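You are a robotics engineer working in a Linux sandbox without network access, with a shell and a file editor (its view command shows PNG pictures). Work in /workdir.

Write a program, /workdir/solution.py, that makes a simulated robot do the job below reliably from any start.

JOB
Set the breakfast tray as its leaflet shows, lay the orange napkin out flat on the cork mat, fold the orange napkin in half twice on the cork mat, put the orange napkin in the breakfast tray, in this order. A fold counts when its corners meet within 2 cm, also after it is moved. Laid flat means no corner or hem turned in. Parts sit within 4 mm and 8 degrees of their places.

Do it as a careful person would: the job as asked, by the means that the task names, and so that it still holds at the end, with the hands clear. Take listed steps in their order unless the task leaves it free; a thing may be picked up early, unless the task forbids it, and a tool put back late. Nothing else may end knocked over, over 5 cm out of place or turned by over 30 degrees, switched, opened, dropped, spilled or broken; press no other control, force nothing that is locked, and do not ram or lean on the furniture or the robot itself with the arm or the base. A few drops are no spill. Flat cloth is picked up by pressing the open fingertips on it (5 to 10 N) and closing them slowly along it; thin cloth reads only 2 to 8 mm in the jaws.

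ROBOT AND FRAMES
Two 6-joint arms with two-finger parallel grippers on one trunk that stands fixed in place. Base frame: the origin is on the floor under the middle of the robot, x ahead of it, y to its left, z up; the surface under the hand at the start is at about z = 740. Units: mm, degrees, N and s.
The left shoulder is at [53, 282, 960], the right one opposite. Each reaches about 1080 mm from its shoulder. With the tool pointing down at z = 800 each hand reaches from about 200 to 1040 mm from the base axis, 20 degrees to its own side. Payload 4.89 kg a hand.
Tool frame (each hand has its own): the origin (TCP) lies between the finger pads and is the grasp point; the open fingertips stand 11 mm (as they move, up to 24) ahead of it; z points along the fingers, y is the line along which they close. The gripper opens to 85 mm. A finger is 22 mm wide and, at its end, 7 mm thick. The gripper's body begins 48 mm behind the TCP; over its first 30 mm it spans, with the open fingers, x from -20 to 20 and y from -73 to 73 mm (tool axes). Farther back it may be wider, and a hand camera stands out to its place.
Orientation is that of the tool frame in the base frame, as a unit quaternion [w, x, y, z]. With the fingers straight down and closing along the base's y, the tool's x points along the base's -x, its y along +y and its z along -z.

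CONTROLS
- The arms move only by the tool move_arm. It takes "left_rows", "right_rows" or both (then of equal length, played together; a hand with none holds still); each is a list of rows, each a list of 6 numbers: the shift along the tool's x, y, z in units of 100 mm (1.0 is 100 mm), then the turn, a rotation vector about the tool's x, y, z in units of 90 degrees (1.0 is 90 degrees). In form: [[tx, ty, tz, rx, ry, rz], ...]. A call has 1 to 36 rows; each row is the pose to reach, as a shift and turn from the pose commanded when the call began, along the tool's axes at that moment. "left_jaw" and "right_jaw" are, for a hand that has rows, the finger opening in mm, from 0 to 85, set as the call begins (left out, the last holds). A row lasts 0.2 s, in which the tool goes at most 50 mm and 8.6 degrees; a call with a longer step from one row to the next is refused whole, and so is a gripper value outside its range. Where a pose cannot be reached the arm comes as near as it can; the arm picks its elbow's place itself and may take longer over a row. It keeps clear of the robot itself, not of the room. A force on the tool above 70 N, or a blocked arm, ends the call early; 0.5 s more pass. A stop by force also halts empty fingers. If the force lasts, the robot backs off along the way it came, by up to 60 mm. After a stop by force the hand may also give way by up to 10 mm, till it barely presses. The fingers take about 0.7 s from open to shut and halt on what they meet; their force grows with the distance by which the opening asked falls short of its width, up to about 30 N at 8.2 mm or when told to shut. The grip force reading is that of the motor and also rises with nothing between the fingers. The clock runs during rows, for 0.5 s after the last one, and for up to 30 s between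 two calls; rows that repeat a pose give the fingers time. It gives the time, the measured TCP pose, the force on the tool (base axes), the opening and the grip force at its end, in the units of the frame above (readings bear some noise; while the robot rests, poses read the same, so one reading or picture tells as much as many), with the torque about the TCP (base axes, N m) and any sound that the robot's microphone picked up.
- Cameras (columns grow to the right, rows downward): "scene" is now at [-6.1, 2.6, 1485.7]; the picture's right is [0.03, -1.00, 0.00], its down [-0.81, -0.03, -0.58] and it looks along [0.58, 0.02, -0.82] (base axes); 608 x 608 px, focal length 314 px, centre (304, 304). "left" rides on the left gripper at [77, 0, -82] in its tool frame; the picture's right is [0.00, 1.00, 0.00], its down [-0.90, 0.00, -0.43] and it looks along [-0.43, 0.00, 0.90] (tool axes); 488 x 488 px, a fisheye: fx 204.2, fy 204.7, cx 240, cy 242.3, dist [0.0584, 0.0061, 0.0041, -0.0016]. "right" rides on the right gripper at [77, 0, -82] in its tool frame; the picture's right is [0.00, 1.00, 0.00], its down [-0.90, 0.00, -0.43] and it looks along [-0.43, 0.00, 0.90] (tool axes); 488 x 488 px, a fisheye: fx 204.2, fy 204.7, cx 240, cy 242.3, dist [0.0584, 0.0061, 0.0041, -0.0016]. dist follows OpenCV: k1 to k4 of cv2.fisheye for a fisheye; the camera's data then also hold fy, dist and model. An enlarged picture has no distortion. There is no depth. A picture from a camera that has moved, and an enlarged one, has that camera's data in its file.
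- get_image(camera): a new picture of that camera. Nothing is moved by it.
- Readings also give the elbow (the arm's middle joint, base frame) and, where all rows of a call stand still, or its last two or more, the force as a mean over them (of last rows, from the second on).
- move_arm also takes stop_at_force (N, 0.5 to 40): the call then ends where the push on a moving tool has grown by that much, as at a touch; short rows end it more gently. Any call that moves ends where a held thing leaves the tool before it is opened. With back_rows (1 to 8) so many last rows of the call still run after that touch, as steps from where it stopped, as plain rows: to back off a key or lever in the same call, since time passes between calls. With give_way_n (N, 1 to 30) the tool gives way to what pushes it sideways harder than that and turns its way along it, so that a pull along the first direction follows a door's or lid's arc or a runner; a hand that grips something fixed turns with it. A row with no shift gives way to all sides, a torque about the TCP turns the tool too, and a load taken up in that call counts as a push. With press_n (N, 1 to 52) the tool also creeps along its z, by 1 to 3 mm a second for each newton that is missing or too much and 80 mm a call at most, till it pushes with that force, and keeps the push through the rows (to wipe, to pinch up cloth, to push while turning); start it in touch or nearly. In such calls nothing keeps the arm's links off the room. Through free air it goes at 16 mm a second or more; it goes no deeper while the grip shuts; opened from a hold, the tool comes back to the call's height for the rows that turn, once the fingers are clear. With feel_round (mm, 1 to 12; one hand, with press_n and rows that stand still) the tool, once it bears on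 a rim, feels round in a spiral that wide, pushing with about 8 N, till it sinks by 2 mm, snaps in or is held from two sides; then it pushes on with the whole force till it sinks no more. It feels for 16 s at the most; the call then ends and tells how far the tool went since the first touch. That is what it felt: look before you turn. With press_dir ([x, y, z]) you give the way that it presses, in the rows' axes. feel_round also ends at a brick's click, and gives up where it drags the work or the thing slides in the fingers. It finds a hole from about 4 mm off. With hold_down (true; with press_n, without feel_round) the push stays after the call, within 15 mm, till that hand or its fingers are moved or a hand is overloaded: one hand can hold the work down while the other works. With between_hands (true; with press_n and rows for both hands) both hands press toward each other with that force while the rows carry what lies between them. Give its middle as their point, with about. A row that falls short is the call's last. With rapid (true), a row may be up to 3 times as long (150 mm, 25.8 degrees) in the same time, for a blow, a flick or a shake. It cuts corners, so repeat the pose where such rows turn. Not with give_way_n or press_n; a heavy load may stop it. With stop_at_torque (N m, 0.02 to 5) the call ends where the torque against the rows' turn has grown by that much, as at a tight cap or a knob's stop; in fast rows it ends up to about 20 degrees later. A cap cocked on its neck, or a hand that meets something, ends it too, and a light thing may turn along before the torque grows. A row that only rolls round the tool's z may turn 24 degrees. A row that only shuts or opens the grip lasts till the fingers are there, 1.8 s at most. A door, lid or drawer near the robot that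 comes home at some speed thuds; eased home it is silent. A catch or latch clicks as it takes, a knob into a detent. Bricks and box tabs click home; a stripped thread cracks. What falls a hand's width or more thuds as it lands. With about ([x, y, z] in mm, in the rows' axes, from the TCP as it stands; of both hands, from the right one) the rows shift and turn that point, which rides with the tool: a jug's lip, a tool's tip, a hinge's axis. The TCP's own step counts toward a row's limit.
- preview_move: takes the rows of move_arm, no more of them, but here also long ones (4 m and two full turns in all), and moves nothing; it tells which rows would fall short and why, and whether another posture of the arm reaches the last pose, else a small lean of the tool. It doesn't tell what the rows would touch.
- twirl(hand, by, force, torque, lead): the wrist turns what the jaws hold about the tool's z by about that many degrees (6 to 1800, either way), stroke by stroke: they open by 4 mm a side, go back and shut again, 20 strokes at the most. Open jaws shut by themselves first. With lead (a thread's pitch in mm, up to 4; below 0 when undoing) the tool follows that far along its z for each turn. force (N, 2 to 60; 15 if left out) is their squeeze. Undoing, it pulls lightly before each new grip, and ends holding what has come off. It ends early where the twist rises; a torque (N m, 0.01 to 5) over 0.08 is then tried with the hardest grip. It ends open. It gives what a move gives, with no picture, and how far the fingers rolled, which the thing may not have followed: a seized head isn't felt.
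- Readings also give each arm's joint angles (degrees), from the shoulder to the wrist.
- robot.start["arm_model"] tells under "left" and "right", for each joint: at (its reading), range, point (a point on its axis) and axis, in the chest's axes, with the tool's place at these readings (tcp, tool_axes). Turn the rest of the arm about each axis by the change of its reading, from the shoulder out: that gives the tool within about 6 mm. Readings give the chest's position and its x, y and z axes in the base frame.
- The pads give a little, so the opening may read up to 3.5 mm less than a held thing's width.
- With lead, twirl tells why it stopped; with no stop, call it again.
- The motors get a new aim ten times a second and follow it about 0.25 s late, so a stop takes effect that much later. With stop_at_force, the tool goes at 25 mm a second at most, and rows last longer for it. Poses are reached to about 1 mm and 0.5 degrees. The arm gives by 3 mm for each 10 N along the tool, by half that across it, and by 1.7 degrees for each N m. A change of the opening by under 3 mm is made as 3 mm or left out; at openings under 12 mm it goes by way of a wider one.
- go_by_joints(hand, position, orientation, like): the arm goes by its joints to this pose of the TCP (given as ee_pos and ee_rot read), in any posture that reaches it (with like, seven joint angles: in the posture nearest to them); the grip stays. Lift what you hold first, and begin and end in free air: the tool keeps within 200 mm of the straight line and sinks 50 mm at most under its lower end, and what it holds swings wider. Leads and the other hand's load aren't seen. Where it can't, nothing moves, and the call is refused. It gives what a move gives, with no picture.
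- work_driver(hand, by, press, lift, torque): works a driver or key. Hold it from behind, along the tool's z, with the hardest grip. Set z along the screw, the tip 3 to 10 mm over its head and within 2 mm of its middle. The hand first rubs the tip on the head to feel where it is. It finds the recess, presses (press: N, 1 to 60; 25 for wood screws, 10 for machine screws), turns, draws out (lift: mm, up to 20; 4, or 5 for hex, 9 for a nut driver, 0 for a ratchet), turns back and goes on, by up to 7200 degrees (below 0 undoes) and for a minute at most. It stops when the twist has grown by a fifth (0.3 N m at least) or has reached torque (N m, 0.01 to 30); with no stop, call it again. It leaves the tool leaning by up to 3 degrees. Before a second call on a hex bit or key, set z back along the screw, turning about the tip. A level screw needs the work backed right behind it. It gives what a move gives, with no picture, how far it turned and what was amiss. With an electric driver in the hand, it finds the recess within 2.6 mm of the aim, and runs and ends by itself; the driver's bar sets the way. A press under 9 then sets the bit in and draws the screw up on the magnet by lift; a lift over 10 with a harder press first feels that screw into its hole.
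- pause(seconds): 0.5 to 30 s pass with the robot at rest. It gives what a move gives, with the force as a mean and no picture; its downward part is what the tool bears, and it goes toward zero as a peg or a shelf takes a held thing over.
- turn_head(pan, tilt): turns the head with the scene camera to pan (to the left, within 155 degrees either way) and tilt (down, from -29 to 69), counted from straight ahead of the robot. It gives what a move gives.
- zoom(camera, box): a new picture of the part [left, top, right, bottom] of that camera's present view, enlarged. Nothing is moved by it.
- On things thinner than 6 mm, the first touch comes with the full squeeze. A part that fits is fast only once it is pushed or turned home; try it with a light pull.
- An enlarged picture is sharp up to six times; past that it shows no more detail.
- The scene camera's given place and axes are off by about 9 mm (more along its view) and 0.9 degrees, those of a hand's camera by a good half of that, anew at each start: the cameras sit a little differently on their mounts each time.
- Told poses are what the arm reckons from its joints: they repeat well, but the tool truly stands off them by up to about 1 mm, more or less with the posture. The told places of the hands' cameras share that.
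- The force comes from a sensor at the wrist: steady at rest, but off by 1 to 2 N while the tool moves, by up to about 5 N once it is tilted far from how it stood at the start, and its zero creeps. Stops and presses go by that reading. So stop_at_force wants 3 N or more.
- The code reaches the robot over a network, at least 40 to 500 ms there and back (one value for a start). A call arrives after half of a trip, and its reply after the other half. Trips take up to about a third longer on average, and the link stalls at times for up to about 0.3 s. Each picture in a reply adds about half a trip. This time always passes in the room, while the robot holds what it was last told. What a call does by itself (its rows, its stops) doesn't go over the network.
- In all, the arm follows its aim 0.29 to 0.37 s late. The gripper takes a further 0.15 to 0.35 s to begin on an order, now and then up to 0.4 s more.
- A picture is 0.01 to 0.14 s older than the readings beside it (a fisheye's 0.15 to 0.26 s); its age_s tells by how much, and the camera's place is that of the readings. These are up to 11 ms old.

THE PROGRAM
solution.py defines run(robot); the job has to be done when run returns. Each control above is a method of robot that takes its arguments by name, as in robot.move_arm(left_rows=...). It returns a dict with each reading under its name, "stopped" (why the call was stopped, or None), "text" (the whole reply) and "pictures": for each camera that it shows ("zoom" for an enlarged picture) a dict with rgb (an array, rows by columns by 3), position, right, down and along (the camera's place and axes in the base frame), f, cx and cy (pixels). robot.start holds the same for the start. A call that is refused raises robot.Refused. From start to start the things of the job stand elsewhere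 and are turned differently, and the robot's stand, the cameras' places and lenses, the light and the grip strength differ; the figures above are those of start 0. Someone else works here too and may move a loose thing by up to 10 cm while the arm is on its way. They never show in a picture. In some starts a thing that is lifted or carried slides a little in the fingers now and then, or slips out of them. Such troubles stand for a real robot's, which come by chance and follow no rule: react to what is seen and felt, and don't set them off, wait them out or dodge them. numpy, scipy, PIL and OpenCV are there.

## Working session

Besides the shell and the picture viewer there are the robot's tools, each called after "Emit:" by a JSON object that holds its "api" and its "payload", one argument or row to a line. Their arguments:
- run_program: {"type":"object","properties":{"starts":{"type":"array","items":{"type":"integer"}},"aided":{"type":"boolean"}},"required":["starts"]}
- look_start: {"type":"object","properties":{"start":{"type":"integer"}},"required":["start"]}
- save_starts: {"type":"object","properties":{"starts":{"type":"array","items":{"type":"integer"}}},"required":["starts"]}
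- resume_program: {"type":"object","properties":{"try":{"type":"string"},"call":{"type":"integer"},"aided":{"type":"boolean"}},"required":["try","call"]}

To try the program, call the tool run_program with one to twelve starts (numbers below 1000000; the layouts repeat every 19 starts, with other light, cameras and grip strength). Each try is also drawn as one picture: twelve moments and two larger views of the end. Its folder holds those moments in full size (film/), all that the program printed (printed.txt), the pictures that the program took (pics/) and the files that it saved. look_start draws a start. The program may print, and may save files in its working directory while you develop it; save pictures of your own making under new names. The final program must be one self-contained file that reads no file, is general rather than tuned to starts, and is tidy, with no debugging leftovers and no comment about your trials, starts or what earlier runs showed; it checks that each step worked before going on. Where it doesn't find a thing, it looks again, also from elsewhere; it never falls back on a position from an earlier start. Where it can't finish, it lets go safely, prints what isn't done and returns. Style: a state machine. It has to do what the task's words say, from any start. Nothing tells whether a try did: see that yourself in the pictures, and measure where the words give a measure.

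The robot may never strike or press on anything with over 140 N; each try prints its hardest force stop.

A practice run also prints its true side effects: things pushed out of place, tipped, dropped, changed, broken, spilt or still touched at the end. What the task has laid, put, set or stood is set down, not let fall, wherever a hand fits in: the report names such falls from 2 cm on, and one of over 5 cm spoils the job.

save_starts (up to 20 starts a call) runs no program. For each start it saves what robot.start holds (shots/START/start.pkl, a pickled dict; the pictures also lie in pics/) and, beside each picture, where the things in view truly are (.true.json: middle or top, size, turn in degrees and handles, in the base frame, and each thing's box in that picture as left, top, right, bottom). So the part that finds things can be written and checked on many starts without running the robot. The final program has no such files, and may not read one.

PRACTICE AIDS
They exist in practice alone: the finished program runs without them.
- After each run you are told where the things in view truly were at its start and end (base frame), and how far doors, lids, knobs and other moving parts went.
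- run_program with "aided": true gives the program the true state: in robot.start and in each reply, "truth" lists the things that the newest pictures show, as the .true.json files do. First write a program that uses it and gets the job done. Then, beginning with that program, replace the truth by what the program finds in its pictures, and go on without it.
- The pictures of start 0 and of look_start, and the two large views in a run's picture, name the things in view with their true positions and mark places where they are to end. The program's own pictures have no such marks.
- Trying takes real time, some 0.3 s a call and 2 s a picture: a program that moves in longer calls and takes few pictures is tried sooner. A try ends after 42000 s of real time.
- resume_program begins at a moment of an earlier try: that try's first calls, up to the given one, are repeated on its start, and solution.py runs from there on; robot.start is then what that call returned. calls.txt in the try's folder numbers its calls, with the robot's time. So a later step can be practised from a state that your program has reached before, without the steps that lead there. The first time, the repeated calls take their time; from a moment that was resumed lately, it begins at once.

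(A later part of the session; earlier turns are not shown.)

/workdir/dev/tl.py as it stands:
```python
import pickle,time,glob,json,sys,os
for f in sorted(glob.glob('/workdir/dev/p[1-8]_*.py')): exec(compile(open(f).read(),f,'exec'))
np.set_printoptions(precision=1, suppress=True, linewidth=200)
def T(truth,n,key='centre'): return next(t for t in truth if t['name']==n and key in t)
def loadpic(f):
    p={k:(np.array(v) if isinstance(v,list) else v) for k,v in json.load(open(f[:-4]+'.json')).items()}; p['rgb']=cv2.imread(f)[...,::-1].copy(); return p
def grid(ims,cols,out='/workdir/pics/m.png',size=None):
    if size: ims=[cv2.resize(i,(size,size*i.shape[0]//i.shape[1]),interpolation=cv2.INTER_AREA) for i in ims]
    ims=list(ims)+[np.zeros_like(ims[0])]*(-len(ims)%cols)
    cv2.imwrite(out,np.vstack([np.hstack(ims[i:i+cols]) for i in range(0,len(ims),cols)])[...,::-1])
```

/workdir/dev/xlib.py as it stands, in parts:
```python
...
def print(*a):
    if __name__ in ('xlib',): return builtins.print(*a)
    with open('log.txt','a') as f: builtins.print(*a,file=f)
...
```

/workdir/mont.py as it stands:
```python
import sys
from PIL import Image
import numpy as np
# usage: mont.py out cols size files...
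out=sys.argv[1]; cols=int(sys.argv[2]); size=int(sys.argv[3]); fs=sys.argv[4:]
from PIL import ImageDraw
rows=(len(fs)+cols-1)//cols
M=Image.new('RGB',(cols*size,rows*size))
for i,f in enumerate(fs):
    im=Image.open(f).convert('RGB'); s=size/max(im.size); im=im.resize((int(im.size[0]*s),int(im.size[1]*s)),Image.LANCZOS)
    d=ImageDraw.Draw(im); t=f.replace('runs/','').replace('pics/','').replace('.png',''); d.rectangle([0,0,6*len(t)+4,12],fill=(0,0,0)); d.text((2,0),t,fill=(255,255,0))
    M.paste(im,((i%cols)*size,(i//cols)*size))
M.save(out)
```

```bash
cd /workdir && cat dev/p3_parts.py dev/p6_tray.py
```

```text
# ------------------------------------------------------------------- parts

# tips: the fingertips' height over the part's foot; hole: its place along the rack;
# seat: the height of its foot over the tray's floor. The order is the leaflet's.
Part = namedtuple("Part", "name kind tips hole seat")
PARTS = (
    Part("egg cup", "cup", 26.0, 80.5, 0.0),
    Part("boiled egg", "egg", 22.0, 80.5, 22.0),
    Part("jam jar", "jar", 22.0, 22.5, 0.0),
    Part("salt pot", "pot", 25.0, -31.5, 0.0),
    Part("pepper pot", "pot", 25.0, -84.0, 0.0),
)
RACK_LINE = -119.0
RACK_DEPTH = 10.0

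# mark: the height of the round feature by which a thing is found; hues: that feature's colour.
Shape = namedtuple("Shape", "radius height mark hues")
SHAPES = {
    "cup": Shape(24.0, 46.0, 46.0, (195, 235, 0.35)),
    "egg": Shape(20.4, 54.0, 27.0, (19, 31.5, 0.25)),
    "jar": Shape(19.5, 45.0, 45.0, (43, 58, 0.3)),
    "pot": Shape(16.0, 56.0, 56.0, None),
}
CAP_HOLES_RADIUS = 5.6

Thing = namedtuple("Thing", "kind foot")


def seat_of(part, tray):
    return tray.point(part.hole, RACK_LINE, TRAY_FLOOR_Z + part.seat)


def feature_vertices(kind, foot):
    """The egg's shell, or the top rim of any other thing."""
    shape = SHAPES[kind]
    if kind == "egg":
        a = np.linspace(0.0, np.pi, 21)
        profile = zip(shape.radius * np.sin(a) * (1 + 0.04 * np.cos(a)), shape.mark * (1 - np.cos(a)))
    else:
        profile = [(shape.radius, shape.height), (shape.radius, shape.height - (7 if kind == "jar" else 1))]
    return np.vstack([circle(foot + z * UP, radius, 36) for radius, z in profile])


def band_kernel(inner, outer, step):
    cells = np.arange(-int(outer / step), int(outer / step) + 1) * step
    radius = np.hypot(*np.meshgrid(cells, cells))
    band = np.float32((radius >= inner) & (radius <= outer))
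    return band / band.sum()


def band_mean(image, inner, outer, step):
    return cv2.filter2D(np.float32(image), -1, band_kernel(inner, outer, step))


def peaks(score, plan, least, count):
    """The best few places of a score map, at least 25 mm apart."""
    score = score.copy()
    for _ in range(count):
        _, best, _, cell = cv2.minMaxLoc(score)
        if best < least:
            return
        yield plan.point(cell)
        cv2.circle(score, cell, int(25 / plan.step), 0, -1)


def feature_image(colours, kind):
    if kind == "jar":
        return colours.image[..., 1] - colours.image[..., 2]
    return -colours.warmth if kind == "cup" else colours.warmth


def find_coloured(view, colours, kind, around, half):
    """The foot of the cup, egg or jar that stands on the level of `around`, or None."""
    shape = SHAPES[kind]
    plan = Plan(around + shape.mark * UP, half, 2.0)
    mask = view.sample(colours.mask(*shape.hues), plan.points)
    score = (band_mean(mask, 0, 0.9 * shape.radius, plan.step)
             - band_mean(mask, 1.25 * shape.radius, 1.7 * shape.radius, plan.step))
    image = feature_image(colours, kind)
    for place in peaks(score, plan, 0.55, 3):
        xy, seen = fit_outlines(lambda x: [(view, image, feature_vertices(kind, at_height(x, around[2])))],
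                                place[:2], vec(10, 10), (5, 2, 0.7))
        if seen[0] > 0.6:
            return at_height(xy, around[2])
    return None


def find_pots(view, colours, around, half):
    """The feet of the pots on the level of `around`, known by the six holes in their caps."""
    shade = -np.log(colours.light + 10)
    plan = Plan(around + SHAPES["pot"].mark * UP, half, 0.7)
    x, y = np.meshgrid(*[np.arange(-12, 13) * plan.step] * 2)
    pattern = np.exp(-(np.hypot(x, y) - CAP_HOLES_RADIUS) ** 2 / 1.5 + 6j * np.arctan2(y, x))
    pattern /= np.abs(pattern).sum()
    top = view.sample(shade, plan.points)
    score = np.hypot(cv2.filter2D(top, -1, pattern.real), cv2.filter2D(top, -1, pattern.imag))
    rim = circle(np.zeros(3), CAP_HOLES_RADIUS, 72)
    feet = []
    for place in peaks(score, plan, 0.02, 30):
        centres = Plan(place, 1.0, 0.1).points.reshape(-1, 3)
        rings = view.sample(shade, centres[:, None] + rim).reshape(-1, 6, 12)
        holes = rings - np.roll(rings, 6, axis=2)
        centre, phase = np.unravel_index(np.argmax(holes.mean(1)), (len(centres), 12))
        depths = holes[centre, :, phase]
        if depths.min() > max(0.06, 0.45 * depths.mean()):
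            feet.append(at_height(centres[centre], around[2]))
    return feet[:2]


def find_things(view, around, half, kinds=tuple(SHAPES)):
    """The things that stand upright on the level of `around`, within `half` of it."""
    colours = Colours(view.rgb)
    things = []
    for kind in kinds:
        feet = (find_pots(view, colours, around, half) if kind == "pot"
                else [find_coloured(view, colours, kind, around, half)])
        things += [Thing(kind, foot) for foot in feet if foot is not None]
    return things


def nearest(things, kind, place, within):
    """The foot of the thing of this kind that is nearest to `place`, or None."""
    feet = [thing.foot for thing in things if thing.kind == kind and norm(level(thing.foot - place)) < within]
    return min(feet, key=lambda foot: norm(foot - place), default=None)


def triangulate(sightings):
    """The point nearest to the rays [(view, a point on the ray)]."""
    rays = [unit(point - view.position) for view, point in sightings]
    across = [np.eye(3) - np.outer(ray, ray) for ray in rays]
    return np.linalg.solve(sum(across), sum(a @ point for a, (_, point) in zip(across, sightings)))


def paleness(view, foot):
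    """How light the side of a pot looks beside the table around it."""
    light = Colours(view.rgb).light
    facing = bearing(view.position - foot)
    wall = [foot + SHAPES["pot"].radius * heading(facing + turn) + z * UP
            for turn in range(-30, 31, 10) for z in range(8, 33, 4)]
    table = np.percentile(view.sample(light, circle(foot, 45)), 65)
    return float(np.median(view.sample(light, np.array(wall))) / table)


def finger_room(foot, yaw, opening, others, tray):
    """The least gap between the open fingers around `foot` and the other things."""
    marks = np.array([foot + a * heading(yaw) + side * (opening / 2 + b) * heading(yaw + 90.0)
                      for a in (-11, 0, 11) for b in (0, 13) for side in (-1, 1)])
    gaps = [norm((marks - other.foot)[:, :2]).min() - SHAPES[other.kind].radius for other in others]
    return min(gaps + [np.abs(tray.outside_by(marks) + 4).min() + 2])


# ----------------------------------------------------------- state machine

PARK_Z = 1120.0
HOVER_Z = 880.0
CARRY_Z = 812.0


class Stuck(Exception):
    """The job cannot be finished."""


class Survey:
    """States that find the mat and the tray. Each state is a method that returns the next one."""

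    def __init__(self, body):
        self.body = body
        self.facing = body.readings["head pan, tilt"][0]
        self.mat = self.tray = None
        self.attempts = Counter()

    def attempt(self, what, limit):
        """Counts one more go at something, and tells how many came before."""
        if self.attempts[what] >= limit:
            raise Stuck("could not " + what)
        self.attempts[what] += 1
        return self.attempts[what] - 1

    def parking(self, hand):
        angle = 1.5 * self.facing + 22 * SIDE[hand]
        return Pose(at_height(shoulder(hand) + 430 * heading(angle), PARK_Z), tool_down(angle + 18 * SIDE[hand]))

    def find_mat(self):
        tries = self.attempt("find the cork mat", 5)
        self.body.travel({hand: self.parking(hand) for hand in SIDE}, PARK_Z)
        self.body.turn_head(self.facing + (0, 25, -25, 50, -50)[tries], 48)
        self.mat = find_slab(self.body.look("scene"), MAT_SIZE, 700 * heading(self.facing), self.facing)
        return self.find_tray if self.mat else self.find_mat

    def find_tray(self):
        tries = self.attempt("find the tray", 8)
        over = self.mat.point(-30, (-350, -500, -200, 0)[tries % 4], 1050)
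        self.body.travel({"right": camera_over("right", over, self.mat.yaw)}, 1050, jaws=85, settle=1)
        self.tray = find_slab(self.body.look("right"), TRAY_SIZE, over, self.mat.yaw)
        return self.calibrate_cameras if self.tray else self.find_tray

    def calibrate_cameras(self):
        """Finds how the cameras sit on their mounts, from the tray's and the mat's edges."""
        body, mat = self.body, self.mat
        pictures = [("right", body.zoom("right", circle(self.tray.centre, 235)).picture),
                    ("scene", body.zoom("scene", circle(mat.centre, 300)).picture)]
        body.travel({"left": camera_over("left", mat.point(-60, 100, 1060), mat.yaw)}, 1060, jaws=85, settle=2)
        pictures.append(("left", body.zoom("left", Slab((420, 420, 0), *mat.place).vertices()).picture))
        for turn, z in ((-75, 910), (0, 870), (85, 910)):
            spots = {hand: mat.point(-160, 160 * side) for hand, side in SIDE.items()}
            body.travel({hand: camera_over(hand, at_height(spots[hand], z), mat.yaw + turn) for hand in SIDE},
                        z, jaws=85, settle=2)
            pictures += [(hand, body.zoom(hand, circle(spots[hand], 110)).picture) for hand in SIDE]
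        errors, self.mat, self.tray, seen = calibrate(pictures, mat, self.tray)
        body.errors.update(errors)
        return self.choose_part if seen > 0.6 else self.find_mat


class TraySetting(Survey):
    """States that stand the parts in the tray's rack, with the right hand."""

    def __init__(self, body):
        super().__init__(body)
        self.waiting = list(PARTS)
        self.things = []
        self.target = self.width = None

    @property
    def part(self):
        return self.waiting[0]

    def loose(self, kind):
        return [thing.foot for thing in self.things if thing.kind == kind]

    def note(self, seen):
        """Updates where the things stand that are not in the rack yet."""
        seats = [seat_of(part, self.tray) for part in PARTS if part not in self.waiting]
        for thing in seen:
            if all(norm(level(thing.foot - seat)) > 20 for seat in seats):
                self.forget(thing.foot)
                if thing.kind != "pot":
                    self.things = [old for old in self.things if old.kind != thing.kind]
                self.things.append(thing)

    def forget(self, place):
        self.things = [thing for thing in self.things if norm(level(thing.foot - place)) > 22]

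    def missing(self):
        wanted = Counter(part.kind for part in self.waiting)
        return [kind for kind in wanted if len(self.loose(kind)) != wanted[kind]]

    def choose_part(self):
        if not self.waiting:
            return self.find_napkin
        if self.part.kind in self.missing():
            return self.search_parts
        feet = self.loose(self.part.kind)
        self.target = feet[0]
        return self.tell_salt if len(feet) > 1 else self.pick_part

    def search_parts(self):
        """Looks over the tray's surroundings, tile by tile, till everything still needed is found."""
        tries = self.attempt("find the " + self.part.name, 5)
        ahead, left, z = ((-70, 0, 1020), (-150, -80, 980), (-120, 150, 980))[tries % 3]
        self.body.travel({"right": camera_over("right", self.tray.point(ahead, left, z), self.tray.yaw)},
                         HOVER_Z, jaws=85, settle=2)
        self.things = []
        for tile in ((-180, 130), (-180, -40), (-180, -210), (-30, -240), (-150, 280), (-30, -70), (-30, 100),
                     (0, 270), (120, -240)):
            centre = self.tray.point(*tile)
            self.note(find_things(self.body.zoom("right", circle(centre + 40 * UP, 115)), centre, 150))
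            if not self.missing():
                break
        return self.choose_part

    def tell_salt(self):
        """Looks at both pots from the side; the paler one holds the salt."""
        self.attempt("tell the salt from the pepper", 8)
        shades = []
        for foot in self.loose("pot"):
            others = [thing.foot for thing in self.things if thing.foot is not foot]

            def free_view(turn):
                line = foot + np.outer((30, 50, 70), heading(self.tray.yaw + turn))
                return min(45, *(norm((line - other)[:, :2]).min() for other in others))

            side = max((-60, 60, -90, 90, -30, 30), key=free_view)
            eye = at_height(foot + 190 * heading(self.tray.yaw + side), HOVER_Z)
            self.body.travel({"right": camera_over("right", eye, self.tray.yaw - 45 * np.sign(side))},
                             HOVER_Z, jaws=85, settle=1)
            view = self.body.zoom("right", circle(foot + 25 * UP, 60))
            seen = nearest(find_things(view, foot, 40, ["pot"]), "pot", foot, 15)
            if seen is None:
                return self.search_parts
            shades.append(paleness(view, seen))
        self.target = self.loose("pot")[int(np.argmax(shades))]
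        return self.pick_part if max(shades) > 1.15 * min(shades) else self.search_parts

    def sight(self, pose, jaws):
        """Goes to the pose and gives (view, the target's mark as seen), or None if it has gone."""
        self.body.travel({"right": pose}, pose.p[2], jaws=jaws, settle=2)
        view = self.body.zoom("right", circle(self.target + 40 * UP, 75))
        seen = find_things(view, self.target, 110)
        foot = nearest(seen, self.part.kind, self.target, 18)
        self.forget(self.target)
        self.note(seen)
        return None if foot is None else (view, foot + SHAPES[self.part.kind].mark * UP)

    def grip_yaw(self, opening):
        others = [thing for thing in self.things if norm(level(thing.foot - self.target)) > 22]
        others += [Thing(part.kind, seat_of(part, self.tray)) for part in PARTS
                   if part not in self.waiting and part.hole != self.part.hole]
        yaws = self.tray.yaw + np.arange(-90, 91, 10)
        return max(yaws, key=lambda yaw: min(finger_room(self.target, yaw, opening, others, self.tray), 12)
                   - 0.01 * abs(yaw - self.tray.yaw))

    def pick_part(self):
        self.attempt("pick up the " + self.part.name, 7)
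        body, shape = self.body, SHAPES[self.part.kind]
        opening = 2 * shape.radius + 14
        first = self.sight(camera_over("right", at_height(self.target, HOVER_Z), self.tray.yaw), 85)
        if first is None:
            return self.choose_part
        self.target = first[1] - shape.mark * UP
        grip = tool_down(self.grip_yaw(opening))
        second = self.sight(Pose(at_height(self.target, HOVER_Z - 20), grip), opening)
        if second is None:
            return self.choose_part
        foot = triangulate([first, second]) - shape.mark * UP
        if not -3 < foot[2] - TABLE_Z < 32 or norm(level(foot - self.target)) > 6:
            return self.choose_part
        lift = self.part.tips + tip_length(2 * shape.radius)
        arrived = (body.move({"right": [Pose(foot + (shape.height + 32) * UP, grip)]})
                   and body.move({"right": [Pose(foot + lift * UP, grip)]}, speed=25, stop_at_force=5))
        if arrived:
            body.stay(["right"], jaws=2 * shape.radius - (5 if self.part.kind == "egg" else 10))
            self.width = body.opening("right")
            if abs(self.width - 2 * shape.radius) < 4.5:
                self.forget(foot)
                return self.carry_part
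        self.let_go()
        return self.search_parts

    def let_go(self):
        self.body.stay(["right"], jaws=2 * SHAPES[self.part.kind].radius + 10)
        self.body.move({"right": [self.body.raised("right", HOVER_Z)]}, speed=120, settle=1)

    def holding(self):
        return self.body.opening("right") > self.width - 2

    def carry_part(self):
        """Brings the part over the rack, and takes a fresh look at where the tray stands."""
        body = self.body
        body.travel({"right": camera_over("right", self.tray.point(-40, RACK_LINE, HOVER_Z + 15), self.tray.yaw)},
                    HOVER_Z, settle=2)
        if self.holding():
            rack = np.array([self.tray.point(a, b, 760) for a in (-130, 130) for b in (-180, 0)])
            tray, seen = refine_slab(body.zoom("right", rack), self.tray)
            if seen > 0.2:
                self.tray = tray
            return self.seat_part
        self.let_go()
        return self.search_parts

    def seat_part(self):
        body, part = self.body, self.part
        home = Pose(seat_of(part, self.tray) + (part.tips + tip_length(self.width)) * UP, tool_down(self.tray.yaw))
        body.travel({"right": Pose(home.p + (RACK_DEPTH + 14) * UP, home.R)}, HOVER_Z + 15, settle=1)
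        if self.holding():
            body.move({"right": [Pose(home.p - 3 * UP, home.R)]}, speed=12, stop_at_force=3.5)
            if part.kind != "egg" and body.pose("right").p[2] > home.p[2] + 4:
                body.stay(["right"], 5, press_n=6, feel_round=4)
        self.let_go()
        return self.check_part

    def check_part(self):
        seat = seat_of(self.part, self.tray)
        view = self.body.zoom("right", circle(seat + 40 * UP, 45))
        if nearest(find_things(view, seat, 50, [self.part.kind]), self.part.kind, seat, 3.5) is None:
            return self.search_parts
        self.waiting.pop(0)
        return self.choose_part
```

```bash
cd /workdir; grep -n -A45 "def fold_once" dev/old_p7d.txt | head -120; grep -n -B1 -A8 "def gathered" dev/old_p7d.txt; for d in runs/016_start0 runs/019_start0 runs/020_start0; do echo $d; grep -E "nap |RESULT" $d/log.txt | tail -4 | cut -c1-200; done; grep -l "fold_twice" runs/02[1-9]_*/log.txt runs/032_*/log.txt
```

```text
344:    def fold_once(self):
345-        """Pinches up both ends of the fold line, and lays the two hanging halves down on each other."""
346-        middles = self.cloth.sides().mean(1)
347-        ends = min((self.share_out(line) for line in (middles[0::2], middles[1::2])), key=self.effort)
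348-        across = ends["left"] - ends["right"]
349-        inset, half = 7.0, NAPKIN_SIDE / 2
350-
351-        def cost(lay):
352-            crease = lay[0] + half * heading(lay[1])
353-            overhang = self.mat.outside_by(Slab((half, NAPKIN_SIDE, 0), *(lay[0] + crease)[:2] / 2, lay[1]).vertices())
354-            return (self.lay_effort(*lay) + 4 * self.effort({"right": crease}) + 30 * max(overhang.max() + 15, 0)
355-                    + 0.3 * abs(self.tray.local(crease)[0]) + 1000 * max(heading(lay[1]) @ self.tray.left, 0)
356-                    + 200 * heading(lay[1]) @ heading(self.creased_side))
357-
358-        forward = self.mat.yaw + 90 * round(wrap(bearing(across) - 90 - self.mat.yaw) / 90)
359-        lay = min(((self.mat.point(*spot, MAT_Z), way, norm(across) - 2 * inset, half - RIDGE, 70)
360-                   for spot in itertools.product(range(-160, 161, 20), repeat=2) for way in (forward, forward + 180)),
361-                  key=cost)
362-        tail, way = lay[:2]
363-        closing = way + wrap(bearing(across) - 90 - way, 180.0)
364-        grips = {hand: Corner(end - SIDE[hand] * inset * unit(across) - LOWER_HALF_EXTRA / 2 * heading(closing), closing)
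365-                 for hand, end in ends.items()}
366-        if not (self.pinch(grips, ON_TOP) and self.lay(*lay)):
367-            return self.inspect_napkin
368-        self.release()
369-        self.closed_side, self.expected = heading(way), tail + half / 2 * heading(way)
370-        self.cloth = self.watch(self.expected, 210)
371-        folded = self.cloth and self.cloth.measures((half - 9, half + 6), (NAPKIN_SIDE - 11, NAPKIN_SIDE + 14), 12)
372-        return self.fold_twice if folded else self.inspect_napkin
373-
374-    def fold_twice(self):
375-        """Takes one end of the folded strip by its middle, and turns it over onto the other end."""
376-        ends = sorted(self.cloth.sides(), key=lambda side: norm(side[1] - side[0]))[:2]
377-        ends = [side[np.argsort(side @ self.closed_side)] for side in ends]
378-        first, last = sorted((self.cloth.edge(side, 68) for side in ends),
379-                             key=lambda edge: (self.tray.left + 0.3 * self.tray.ahead) @ edge.tip)
380-        goal = last.tip + (gathered(ALL_LAYERS_AT_EDGE) - FLAP_OVERSHOOT) * heading(last.inward)
381-        hand = self.best_hand(first.tip, goal)
382-        if not self.pinch({hand: first}, ALL_LAYERS_AT_EDGE):
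383-            return self.inspect_napkin
384-        start, yaw = self.holds[hand]
385-        arc = [{hand: Hold(start + share * (goal - start) + height * UP, yaw)}
386-               for share, height in ((0.08, 30), (0.35, 95), (0.6, 100), (0.8, 60), (0.95, 25), (1, 8), (1, 8))]
387-        if not (self.carry(arc[:1], 100) and self.carry(arc[1:4], 100) and self.carry(arc[4:], 80)):
388-            return self.inspect_napkin
389-        self.release()
17-
18:def gathered(pinch):
19-    """How much of the cloth lies beyond the hold that a pinch gives."""
20-    return pinch.depth + pinch.opening / 2
21-
22-
23-def turned_to(yaw, closing):
24-    """The hand's heading nearest to `yaw` at which its fingers close along the bearing `closing`."""
25-    return yaw + wrap(closing - 90.0 - yaw, 180.0)
26-
runs/016_start0
     nap [[771, 232, 749], [793, 258, 745], [792, 262, 751], [765, 238, 752]] 0.27 765.0
     nap [[780, 231, 759], [793, 258, 744], [793, 262, 750], [777, 240, 764]] 0.27 767.0
     nap [[791, 249, 762], [795, 262, 744], [794, 266, 747], [789, 257, 763]] 0.27 763.0
RESULT x sides [148.  151.5 148.9 149.4] gaps [1.4 3.6 0.7 1.6] | open 0.27 top 763.0 z [762. 744. 747. 763.] d01,12,23,30,02,13 [22.6  5.1 19.   8.3 22.9 20.5]
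runs/019_start0
     nap [[800, 34, 759], [802, 42, 744], [802, 45, 745], [800, 41, 759]] 0.24 797.0
     nap [[793, -119, 762], [798, -105, 748], [798, -107, 750], [795, -112, 762]] 0.25 764.0
     nap [[793, -119, 762], [798, -105, 748], [798, -106, 750], [795, -111, 762]] 0.26 762.0
RESULT x sides [147.4 146.1 150.  150. ] gaps [3.9 1.8 2.5 2.1] | open 0.26 top 762.0 z [762. 748. 750. 762.] d01,12,23,30,02,13 [20.4  2.2 13.3  8.2 18.4 15.5]
runs/020_start0
     nap [[776, 188, 752], [794, 258, 745], [794, 263, 751], [752, 201, 759]] 0.26 772.0
     nap [[776, 188, 752], [794, 258, 745], [794, 263, 751], [752, 202, 759]] 0.26 772.0
     nap [[801, 249, 759], [794, 259, 744], [794, 263, 748], [796, 266, 756]] 0.27 765.0
RESULT x sides [144.1 150.4 155.7 151.8] gaps [1.9 4.1 1.6 0.5] | open 0.27 top 765.0 z [759. 744. 748. 756.] d01,12,23,30,02,13 [19.3  5.7  8.8 18.  19.1 14. ]
runs/032_start10/log.txt
runs/032_start6/log.txt
```

```bash
cd /workdir && ls runs/035_start0 | head -50; ls runs/035_start0/pics | tail -5; f=$(ls runs/035_start0/pics/*.true.json 2>/dev/null | tail -1); echo $f; python3 - <<'P'
import json,glob
f=sorted(glob.glob('/workdir/shots/0/pics/*scene*.true.json'))
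d=json.load(open(f[0]))
for t in (d if isinstance(d,list) else d.get('things',d)):
    if 'napkin' in str(t)[:80]: print(t)
P
cat dev/t9.py
```

```text
c01w.jpg
c02w.jpg
c03w.jpg
c04w.jpg
c05w.jpg
c06w.jpg
c07w.jpg
c08w.jpg
c09w.jpg
c10w.jpg
c11w.jpg
c12z.jpg
c13z.jpg
c14w.jpg
c15z.jpg
c16w.jpg
cal.pkl
calls.txt
film
film.png
log.txt
pics
printed.txt
solution.py
174_zoom.png
175_zoom.json
175_zoom.png
177_zoom.json
177_zoom.png

{'name': 'orange napkin', 'centre': [728.0, 420.0, 760.0], 'corners': [[696.0, 510.0, 740.0], [673.0, 357.0, 741.0], [794.0, 387.0, 741.0], [768.0, 535.0, 752.0]], 'top_z': 796.0, 'own_corners': [[690.0, 433.0, 743.0], [741.0, 335.0, 743.0], [768.0, 535.0, 752.0], [696.0, 510.0, 740.0]], 'lies_open': 0.22, 'box': [157, 230, 215, 267]}
exec(open('/workdir/dev/tl.py').read())
class Fake:
    def __init__(s):
        s.P={h:Pose(vec(600,300*SIDE[h],1050),tool_down(0)) for h in SIDE}; s.o=dict.fromkeys(SIDE,85.); s.start=s.read(); s.bad=0; s.lean=0
    def read(s):
        r={'head pan, tilt':[0,0],'stopped':None}
        for h,p in s.P.items():
            r[h+'_ee_pos']=p.p; r[h+'_ee_rot']=np.roll(Rotation.from_matrix(p.R).as_quat(),1); r[h+'_opening']=s.o[h]; r[h+'_gripper_force']=20
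        return r
    def move_arm(s,**k):
        for h in SIDE:
            if h+'_rows' in k:
                p=last=s.P[h]
                for r in np.array(k[h+'_rows']):
                    q=Pose(p.p+p.R@r[:3]*100,p.R@Rotation.from_rotvec(r[3:]*np.pi/2).as_matrix())
                    assert norm(q.p-last.p)<50.01 and turn_between(q,last)<8.6
                    s.bad+=not reaches(h,q); last=q; s.lean=max(s.lean,np.degrees(np.arccos(min(1,-q.R[2,2]))))
                s.P[h]=q
                if h+'_jaw' in k: s.o[h]=max(2,k[h+'_jaw'])
        return s.read()
def rect(c,a,b,yaw): return Cloth(np.array([Slab((1,1,1),c[0],c[1],yaw).point(i*a/2,j*b/2,MAT_Z) for i,j in ((1,1),(-1,1),(-1,-1),(1,-1))]))
for m in ((463,125,0),(613,-25,0),(713,125,0),(813,175,0),(663,-486,-45)):
    f=Fake(); j=NapkinServing(Body(f)); j.mat=Slab(MAT_SIZE,*m); j.tray=Slab(TRAY_SIZE,*j.mat.point(25,-385)[:2],m[2]); j.facing=.7*m[2]; print(m)
    _lay=j.lay
    def lay(*a,**k): print(' [',j.mat.local(a[0]).round(),a[1]-m[2],end=']'); return _lay(*a,**k)
    j.lay=lay; _w=j.watch
    class V: pass
    j.body.zoom=lambda *a:None
    shape=[None]
    def find_cloth(v,c,h): return shape[0](c)
    j.cloth=rect(j.mat.point(0,300),150,150,0); last=[0]
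    def way(): return wayv[0]
    wayv=[0]
    def lay2(*a,**k): wayv[0]=a[1]; return lay(*a,**k)
    j.lay=lay2
    sq=lambda c:rect(c,292,292,m[2])
    for st,w in (('take_heap',0),('draw_out',lambda c:rect(c,130,130,way()+45)),('take_edge',0),('draw_out',lambda c:rect(c,150,150,way()+45)),('take_edge',0),
        ('lay_across',lambda c:rect(c,170,170,way()+45)),('take_next_edge',0),('lay_across',lambda c:rect(c,220,292,way())),('inspect_napkin',lambda c:rect(c,220,292,way())),('take_sides',0),
        ('spread',lambda c:rect(j.mat.point(-140,0),180,292,m[2])),('slide_back',0),('inspect_napkin',sq),('fold_once',lambda c:rect(c,150,292,way())),('fold_twice',lambda c:rect(c,146,146,way())),('serve',0),('check_served',lambda c:rect(c,146,146,m[2]+45))):
        shape[0]=w; f.bad=f.lean=0; t0=time.time(); print('  ',st,end=''); n=getattr(j,st)(); print(' >',n and n.__name__[:9],'BAD%d'%f.bad if f.bad else '','lean%d'%f.lean if f.lean>1 else '','%.0fs'%(time.time()-t0) if time.time()-t0>1 else '',end=';')
    print()
```

```bash
cd /workdir && grep -E "nap |TEST|STATE" runs/020_start0/log.txt | cut -c1-120 | head -12; ls -d runs/007*; python3 - <<'P'
import json,glob,numpy as np
for s in range(19):
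    T={}
    for f in sorted(glob.glob('/workdir/shots/%d/pics/*.true.json'%s)):
        d=json.load(open(f))
        for t in (d if isinstance(d,list) else d.get('things',d)): T.setdefault(t['name'],{}).update(t)
    if s==0:
        for k,t in T.items(): print({a:b for a,b in t.items() if a not in('box','corners','own_corners')})
    tr=T.get('breakfast tray'); 
    if not tr: print(s,'no tray'); continue
    c=np.array(tr['centre'][:2]); a=np.radians(-45 if s==14 else 0); R=np.array([[np.cos(a),np.sin(a)],[-np.sin(a),np.cos(a)]])
    print(s,c,' '.join('%s%s'%(k.replace('boiled ','')[:6],(R@(np.array(t['centre'][:2])-c)).round().astype(int).tolist()) for k,t in T.items() if 'centre' in t and k not in('breakfast tray','cork mat','orange napkin')).replace(', ',','))
P
```

```text
     nap [[592, 49, 744], [794, 259, 745], [794, 264, 751], [586, 57, 745]] 0.5 757.0
TEST 40 7 3 1.5
     nap [[601, 40, 744], [794, 259, 745], [794, 263, 750], [590, 54, 744]] 0.49 757.0
     nap [[608, 36, 746], [793, 258, 745], [793, 263, 750], [595, 49, 744]] 0.48 761.0
     nap [[619, 33, 752], [793, 258, 745], [793, 263, 751], [601, 46, 744]] 0.47 767.0
     nap [[634, 44, 771], [794, 258, 745], [793, 263, 751], [612, 55, 773]] 0.45 790.0
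     nap [[749, 153, 801], [794, 258, 745], [794, 263, 751], [722, 163, 811]] 0.28 820.0
     nap [[749, 153, 801], [794, 258, 745], [794, 263, 751], [722, 163, 810]] 0.28 820.0
     nap [[776, 188, 752], [794, 258, 745], [794, 263, 751], [752, 201, 759]] 0.26 772.0
     nap [[776, 188, 752], [794, 258, 745], [794, 263, 751], [752, 202, 759]] 0.26 772.0
     nap [[801, 249, 759], [794, 259, 744], [794, 263, 748], [796, 266, 756]] 0.27 765.0
runs/007_start1
runs/007_start10
runs/007_start14
runs/007_start2
{'name': 'egg cup', 'centre': [620.0, -327.0, 763.0], 'size': [48.0, 48.0, 46.0], 'yaw': -99.0, 'tilt': 0, 'foot_top_z': [740.0, 786.0]}
{'name': 'boiled egg', 'centre': [646.0, -480.0, 767.0], 'size': [41.0, 41.0, 54.0], 'yaw': 27.0, 'tilt': 0, 'foot_top_z': [740.0, 794.0]}
{'name': 'salt pot', 'centre': [620.0, -168.0, 768.0], 'size': [32.0, 32.0, 56.0], 'yaw': 9.0, 'tilt': 0, 'foot_top_z': [740.0, 796.0]}
{'name': 'pepper pot', 'centre': [616.0, -104.0, 768.0], 'size': [32.0, 32.0, 56.0], 'yaw': 99.0, 'tilt': 0, 'foot_top_z': [740.0, 796.0]}
{'name': 'little jam jar', 'centre': [578.0, -243.0, 762.0], 'size': [39.0, 39.0, 45.0], 'yaw': 9.0, 'tilt': 0, 'foot_top_z': [740.0, 785.0]}
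{'name': 'orange napkin', 'centre': [728.0, 420.0, 760.0], 'top_z': 796.0, 'lies_open': 0.22}
{'name': 'cork mat', 'top': [763.0, 125.0, 743.0], 'size': [380.0, 380.0], 'yaw': -90.0}
{'name': 'breakfast tray', 'top': [788.0, -220.0, 746.0], 'size': [330.0, 240.0, 24.0], 'yaw': -90.0, 'centre': [788.0, -260.0, 752.0], 'tilt': 0, 'foot_top_z': [740.0, 764.0]}
{'name': 'egg ring', 'centre': [606.0, -402.0, 746.0], 'size': [48.0, 48.0, 12.0], 'yaw': -90.0, 'tilt': 0, 'foot_top_z': [740.0, 752.0]}
0 [ 788. -260.] egg cu[-168,-67] egg[-142,-220] salt p[-168,92] pepper[-172,156] little[-210,17] egg ri[-182,-142]
1 [ 688. -210.] egg cu[-189,-61] egg[-171,-173] salt p[-175,29] pepper[-158,149] little[-174,-247] breakf[293,36] egg ri[-171,-173]
2 [ 638. -410.] egg cu[-191,84] egg[-191,-232] salt p[-169,-78] pepper[-231,168] little[-182,1] egg ri[-182,-142]
3 [ 738. -260.] egg cu[-167,-62] egg[-91,-215] salt p[-174,138] pepper[-186,55] little[-184,-272] egg ri[-91,-215] breakf[292,48]
4 [ 688. -260.] egg cu[-182,-69] egg[-171,-145] salt p[-210,156] pepper[-83,-222] little[-179,38] egg ri[-171,-145]
5 [ 738. -360.] egg cu[-74,-236] egg[-190,-144] salt p[-165,137] pepper[-177,-85] little[-178,14] egg ri[-190,-144]
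6 [ 788. -260.] egg cu[-167,-82] egg[-187,-172] salt p[-176,149] pepper[-159,85] little[-186,6] egg ri[-187,-172]
7 [ 738. -360.] egg cu[-182,-65] egg[-190,44] salt p[-215,132] pepper[-161,129] little[-126,-269] egg ri[-182,-142]
8 [ 688. -260.] egg cu[-168,-63] egg[-87,-219] salt p[-177,152] pepper[-185,74] little[-219,-1] egg ri[-182,-142]
9 [ 838. -310.] egg cu[-193,-63] egg[-165,-205] salt p[-185,122] pepper[-79,-217] little[-171,10] egg ri[-182,-142]
10 [ 488. -260.] egg cu[-184,-60] egg[-131,-253] salt p[-212,170] pepper[-215,48] little[-156,25] breakf[308,171] egg ri[-182,-142]
11 [ 838. -210.] egg cu[-89,-210] egg[-163,-68] salt p[-205,153] pepper[-211,91] little[-193,24] egg ri[-182,-142]
12 [ 838. -260.] egg cu[-203,-57] egg[-189,-232] salt p[-165,143] pepper[-226,113] little[-162,67] egg ri[-182,-142]
13 [ 838. -260.] egg cu[-162,-63] egg[-141,-236] salt p[-224,82] pepper[-188,175] little[-164,7] egg ri[-182,-142]
14 [ 409. -776.] egg cu[-190,-38] egg[-225,64] salt p[-220,179] pepper[-206,125] little[-163,37] egg ri[-182,-142] lemon [0,-553] browni[-100,-552] breakf[297,-33]
15 [ 688. -410.] egg cu[-188,-59] egg[-153,-240] salt p[-165,149] pepper[-187,86] little[-176,5] egg ri[-182,-142]
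16 [ 838. -310.] egg cu[-176,-74] egg[-177,-196] salt p[-233,223] pepper[-161,78] little[-197,4] egg ri[-177,-196]
17 [ 738. -310.] egg cu[-193,-46] egg[-154,-245] salt p[-180,149] pepper[-210,89] little[-197,20] egg ri[-182,-142]
18 [ 738. -260.] egg cu[-164,-60] egg[-121,-245] salt p[-179,145] pepper[-177,75] little[-163,11] egg ri[-182,-142]
```

```bash
cd /workdir && d=$(ls -d runs/007* | head -1); sed -n '/STATE pick_part/,$p' $d/log.txt | cut -c1-190 | head -70
```

```text
STATE pick_part
  [24 42.6s r85] move_arm r_rows=10 r_jaw=85.0 | r [580.7, -274.6, 879.5] o85.1 g0.0 F[0.2, 0.2, 0.2]
  [25 42.6s r87] zoom camera=right PIC17
    -> find_things [('cup', [502.8, -274.4, 740.0])]
  [26 46.1s r91] move_arm r_rows=6 r_jaw=62.0 | r [502.9, -274.6, 859.8] o62.3 g0.1 F[0.7, -0.2, -0.3]
  [27 46.1s r93] zoom camera=right PIC18
    -> find_things [('cup', [503.5, -274.2, 740.0])]
    -> triangulate [ 502.8 -274.3  787.5]
  [28 48.1s r95] move_arm r_rows=1 | r [502.4, -274.2, 820.0] o62.3 g0.0 F[0.3, 0.3, 0.4]
  [29 50.5s r100] move_arm stop_at_force=5 r_rows=7 | r [502.9, -274.4, 788.6] o62.3 g0.0 F[0.2, 0.0, -0.2]
  [30 53.0s r105] move_arm r_rows=1 r_jaw=38.0 | r [502.7, -274.4, 788.8] o46.7 g42.1 F[0.2, 0.0, -0.1]
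STATE carry_part
  [31 56.3s r112] move_arm r_rows=11 | r [730.5, -332.9, 894.3] o46.7 g42.2 F[-0.3, -0.2, -0.4]
  [32 56.3s r114] zoom camera=right PIC19
    -> refine_slab ([692.07, -213.32, 0.19], np.float64(0.45))
STATE seat_part
  [33 59.2s r121] move_arm r_rows=6 | r [772.5, -331.7, 817.5] o46.7 g42.0 F[0.1, -0.2, -0.5]
  [34 61.8s r127] move_arm stop_at_force=3.5 r_rows=12 | r [772.9, -331.6, 804.9] o46.7 g41.8 F[0.5, 0.4, 0.6]
     TEXT stopped in row 8 (right hand): the force on the tool changed by as much as was asked; the commanded pose now lies on the row's line, as far along as the tool got
  [35 79.4s r181] move_arm press_n=6 feel_round=4 r_rows=5 | r [771.1, -330.4, 797.3] o46.0 g39.6 F[0.7, -4.3, 4.5]
     TEXT the right tool went since the first touch: [-2.0, 1.0, -7.4]
  [36 81.4s r187] move_arm r_rows=1 r_jaw=58.0 | r [771.1, -330.4, 797.3] o57.5 g0.1 F[0.5, -0.5, -0.2]
  [37 83.4s r191] move_arm r_rows=5 | r [770.8, -328.6, 878.4] o57.5 g0.0 F[0.1, -0.3, -0.6]
STATE check_part
  [38 83.4s r192] zoom camera=right PIC20
    -> find_things []
STATE search_parts
  [39 87.1s r197] move_arm r_rows=10 r_jaw=85.0 | r [619.5, -294.2, 979.8] o85.1 g0.1 F[0.8, -0.3, 0.0]
  [40 87.1s r199] zoom camera=right PIC21
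    -> find_things [('pot', [517.0, -185.0, 740.0]), ('pot', [533.3, -64.0, 740.0])]
  [41 87.1s r202] zoom camera=right PIC22
    -> find_things [('pot', [517.0, -185.1, 740.0])]
  [42 87.1s r204] zoom camera=right PIC23
    -> find_things [('egg', [521.7, -388.7, 740.0]), ('jar', [518.9, -459.8, 740.0])]
  [43 87.1s r207] zoom camera=right PIC24
    -> find_things []
  [44 87.1s r209] zoom camera=right PIC25
    -> find_things [('pot', [533.2, -64.3, 740.0])]
  [45 87.1s r211] zoom camera=right PIC26
    -> find_things []
  [46 87.1s r214] zoom camera=right PIC27
    -> find_things []
  [47 87.1s r216] zoom camera=right PIC28
    -> find_things []
  [48 87.1s r218] zoom camera=right PIC29
    -> find_things []
STATE choose_part
STATE search_parts
  [49 98.1s r224] move_arm r_rows=10 r_jaw=85.0 | r [649.0, -62.7, 980.8] o85.1 g0.1 F[0.3, -0.5, -0.4]
  [50 98.1s r226] zoom camera=right PIC30
    -> find_things [('pot', [533.8, -64.6, 740.0]), ('pot', [517.4, -185.7, 740.0])]
  [51 98.1s r227] zoom camera=right PIC31
    -> find_things [('egg', [521.7, -391.6, 740.0]), ('pot', [517.5, -185.7, 740.0])]
  [52 98.1s r230] zoom camera=right PIC32
    -> find_things [('egg', [521.7, -392.5, 740.0]), ('jar', [519.5, -459.1, 740.0])]
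  [53 98.1s r233] zoom camera=right PIC33
    -> find_things []
  [54 98.1s r236] zoom camera=right PIC34
    -> find_things [('pot', [533.8, -64.6, 740.0])]
  [55 98.1s r238] zoom camera=right PIC35
    -> find_things []
  [56 98.1s r241] zoom camera=right PIC36
    -> find_things []
  [57 98.1s r243] zoom camera=right PIC37
    -> find_things []
  [58 98.1s r245] zoom camera=right PIC38
    -> find_things []
STATE choose_part
STATE search_parts
  [59 108.9s r250] move_arm r_rows=8 r_jaw=85.0 | r [699.7, -214.2, 1019.9] o85.1 g0.1 F[0.4, 0.2, -0.5]
```

```bash
cd /workdir && for d in runs/007*; do echo $d; grep -A1 "STATE check_part" $d/log.txt | grep -o "^  \[[0-9]*" | tr -d '[ ' | tr '\n' ' '; grep -E "END" $d/log.txt | head -3; ls $d/pics | grep png | sed -n '18,28p' | tr '\n' ' '; echo; done; cat dev/tl.py
```

```text
runs/007_start1
38 END egg cup [752.0, -337.0, 775.0] 24 [742.0, 808.0]
END boiled egg [517.0, -383.0, 771.0] 0 [744.0, 798.0]
END salt pot [513.0, -181.0, 768.0] 0 [740.0, 796.0]
028_zoom.png 029_zoom.png 032_zoom.png 034_zoom.png 041_zoom.png 049_zoom.png 052_zoom.png 053_zoom.png 054_zoom.png 055_zoom.png 056_zoom.png 
runs/007_start10
32 46 END egg cup [566.0, -378.0, 769.0] 0 [746.0, 792.0]
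END boiled egg [566.0, -378.0, 797.0] 1 [770.0, 825.0]
END salt pot [276.0, -90.0, 768.0] 0 [740.0, 796.0]
041_zoom.png 043_zoom.png 049_zoom.png 056_zoom.png 058_zoom.png 059_zoom.png 060_zoom.png 061_zoom.png 063_zoom.png 064_zoom.png 065_zoom.png 
runs/007_start14
31 END egg cup [379.0, -909.0, 775.0] 22 [741.0, 808.0]
END boiled egg [295.0, -572.0, 767.0] 0 [740.0, 794.0]
END salt pot [380.0, -494.0, 768.0] 0 [740.0, 796.0]
043_zoom.png 044_zoom.png 045_zoom.png 046_zoom.png 047_zoom.png 048_zoom.png 049_zoom.png 050_zoom.png 053_zoom.png 054_zoom.png 055_zoom.png 
runs/007_start2
56 70 END egg cup [719.0, -529.0, 769.0] 0 [746.0, 792.0]
END boiled egg [719.0, -529.0, 797.0] 2 [770.0, 825.0]
END salt pot [469.0, -488.0, 768.0] 0 [740.0, 796.0]
028_zoom.png 029_zoom.png 031_zoom.png 034_zoom.png 044_zoom.png 045_zoom.png 046_zoom.png 047_zoom.png 048_zoom.png 049_zoom.png 050_zoom.png 
import pickle,time,glob,json,sys,os
for f in sorted(glob.glob('/workdir/dev/p[1-8]_*.py')): exec(compile(open(f).read(),f,'exec'))
np.set_printoptions(precision=1, suppress=True, linewidth=200)
def T(truth,n,key='centre'): return next(t for t in truth if t['name']==n and key in t)
def loadpic(f):
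    p={k:(np.array(v) if isinstance(v,list) else v) for k,v in json.load(open(f[:-4]+'.json')).items()}; p['rgb']=cv2.imread(f)[...,::-1].copy(); return p
def grid(ims,cols,out='/workdir/pics/m.png',size=None):
    if size: ims=[cv2.resize(i,(size,size*i.shape[0]//i.shape[1]),interpolation=cv2.INTER_AREA) for i in ims]
    ims=list(ims)+[np.zeros_like(ims[0])]*(-len(ims)%cols)
    cv2.imwrite(out,np.vstack([np.hstack(ims[i:i+cols]) for i in range(0,len(ims),cols)])[...,::-1])
```

```bash
cd /workdir && ls runs/007_start10/pics | grep -E "^0(3|4)" | grep png | tr '\n' ' '; python3 mont.py pics/m.png 4 300 runs/007_start10/pics/049_zoom.png runs/007_start10/pics/056_zoom.png runs/007_start1/pics/041_zoom.png runs/007_start1/pics/049_zoom.png; for s in 1 2 10 14; do grep -E "calibrate |refine_slab" runs/007_start$s/log.txt | sed 's/.*}, //' | cut -c1-100; done
```

```text
031_zoom.png 038_zoom.png 041_zoom.png 043_zoom.png 049_zoom.png [666.26, 172.09, 0.26], [692.48, -213.68, 0.21], np.float64(1.0))
    -> refine_slab ([692.07, -213.32, 0.19], np.float64(0.45))
[612.08, -16.16, 0.01], [636.9, -409.24, -0.03], np.float64(1.0))
    -> refine_slab ([637.54, -409.37, -0.01], np.float64(0.45))
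    -> refine_slab ([637.47, -409.34, -0.01], np.float64(0.47))
[462.03, 125.82, 0.2], [487.89, -259.85, 0.14], np.float64(1.0))
    -> refine_slab ([487.63, -259.47, 0.09], np.float64(0.45))
    -> refine_slab ([485.83, -258.15, -0.41], np.float64(0.46))
[663.0, -487.59, -45.06], [407.38, -777.41, -45.06], np.float64(1.0))
    -> refine_slab ([407.44, -777.46, -45.04], np.float64(0.46))
```

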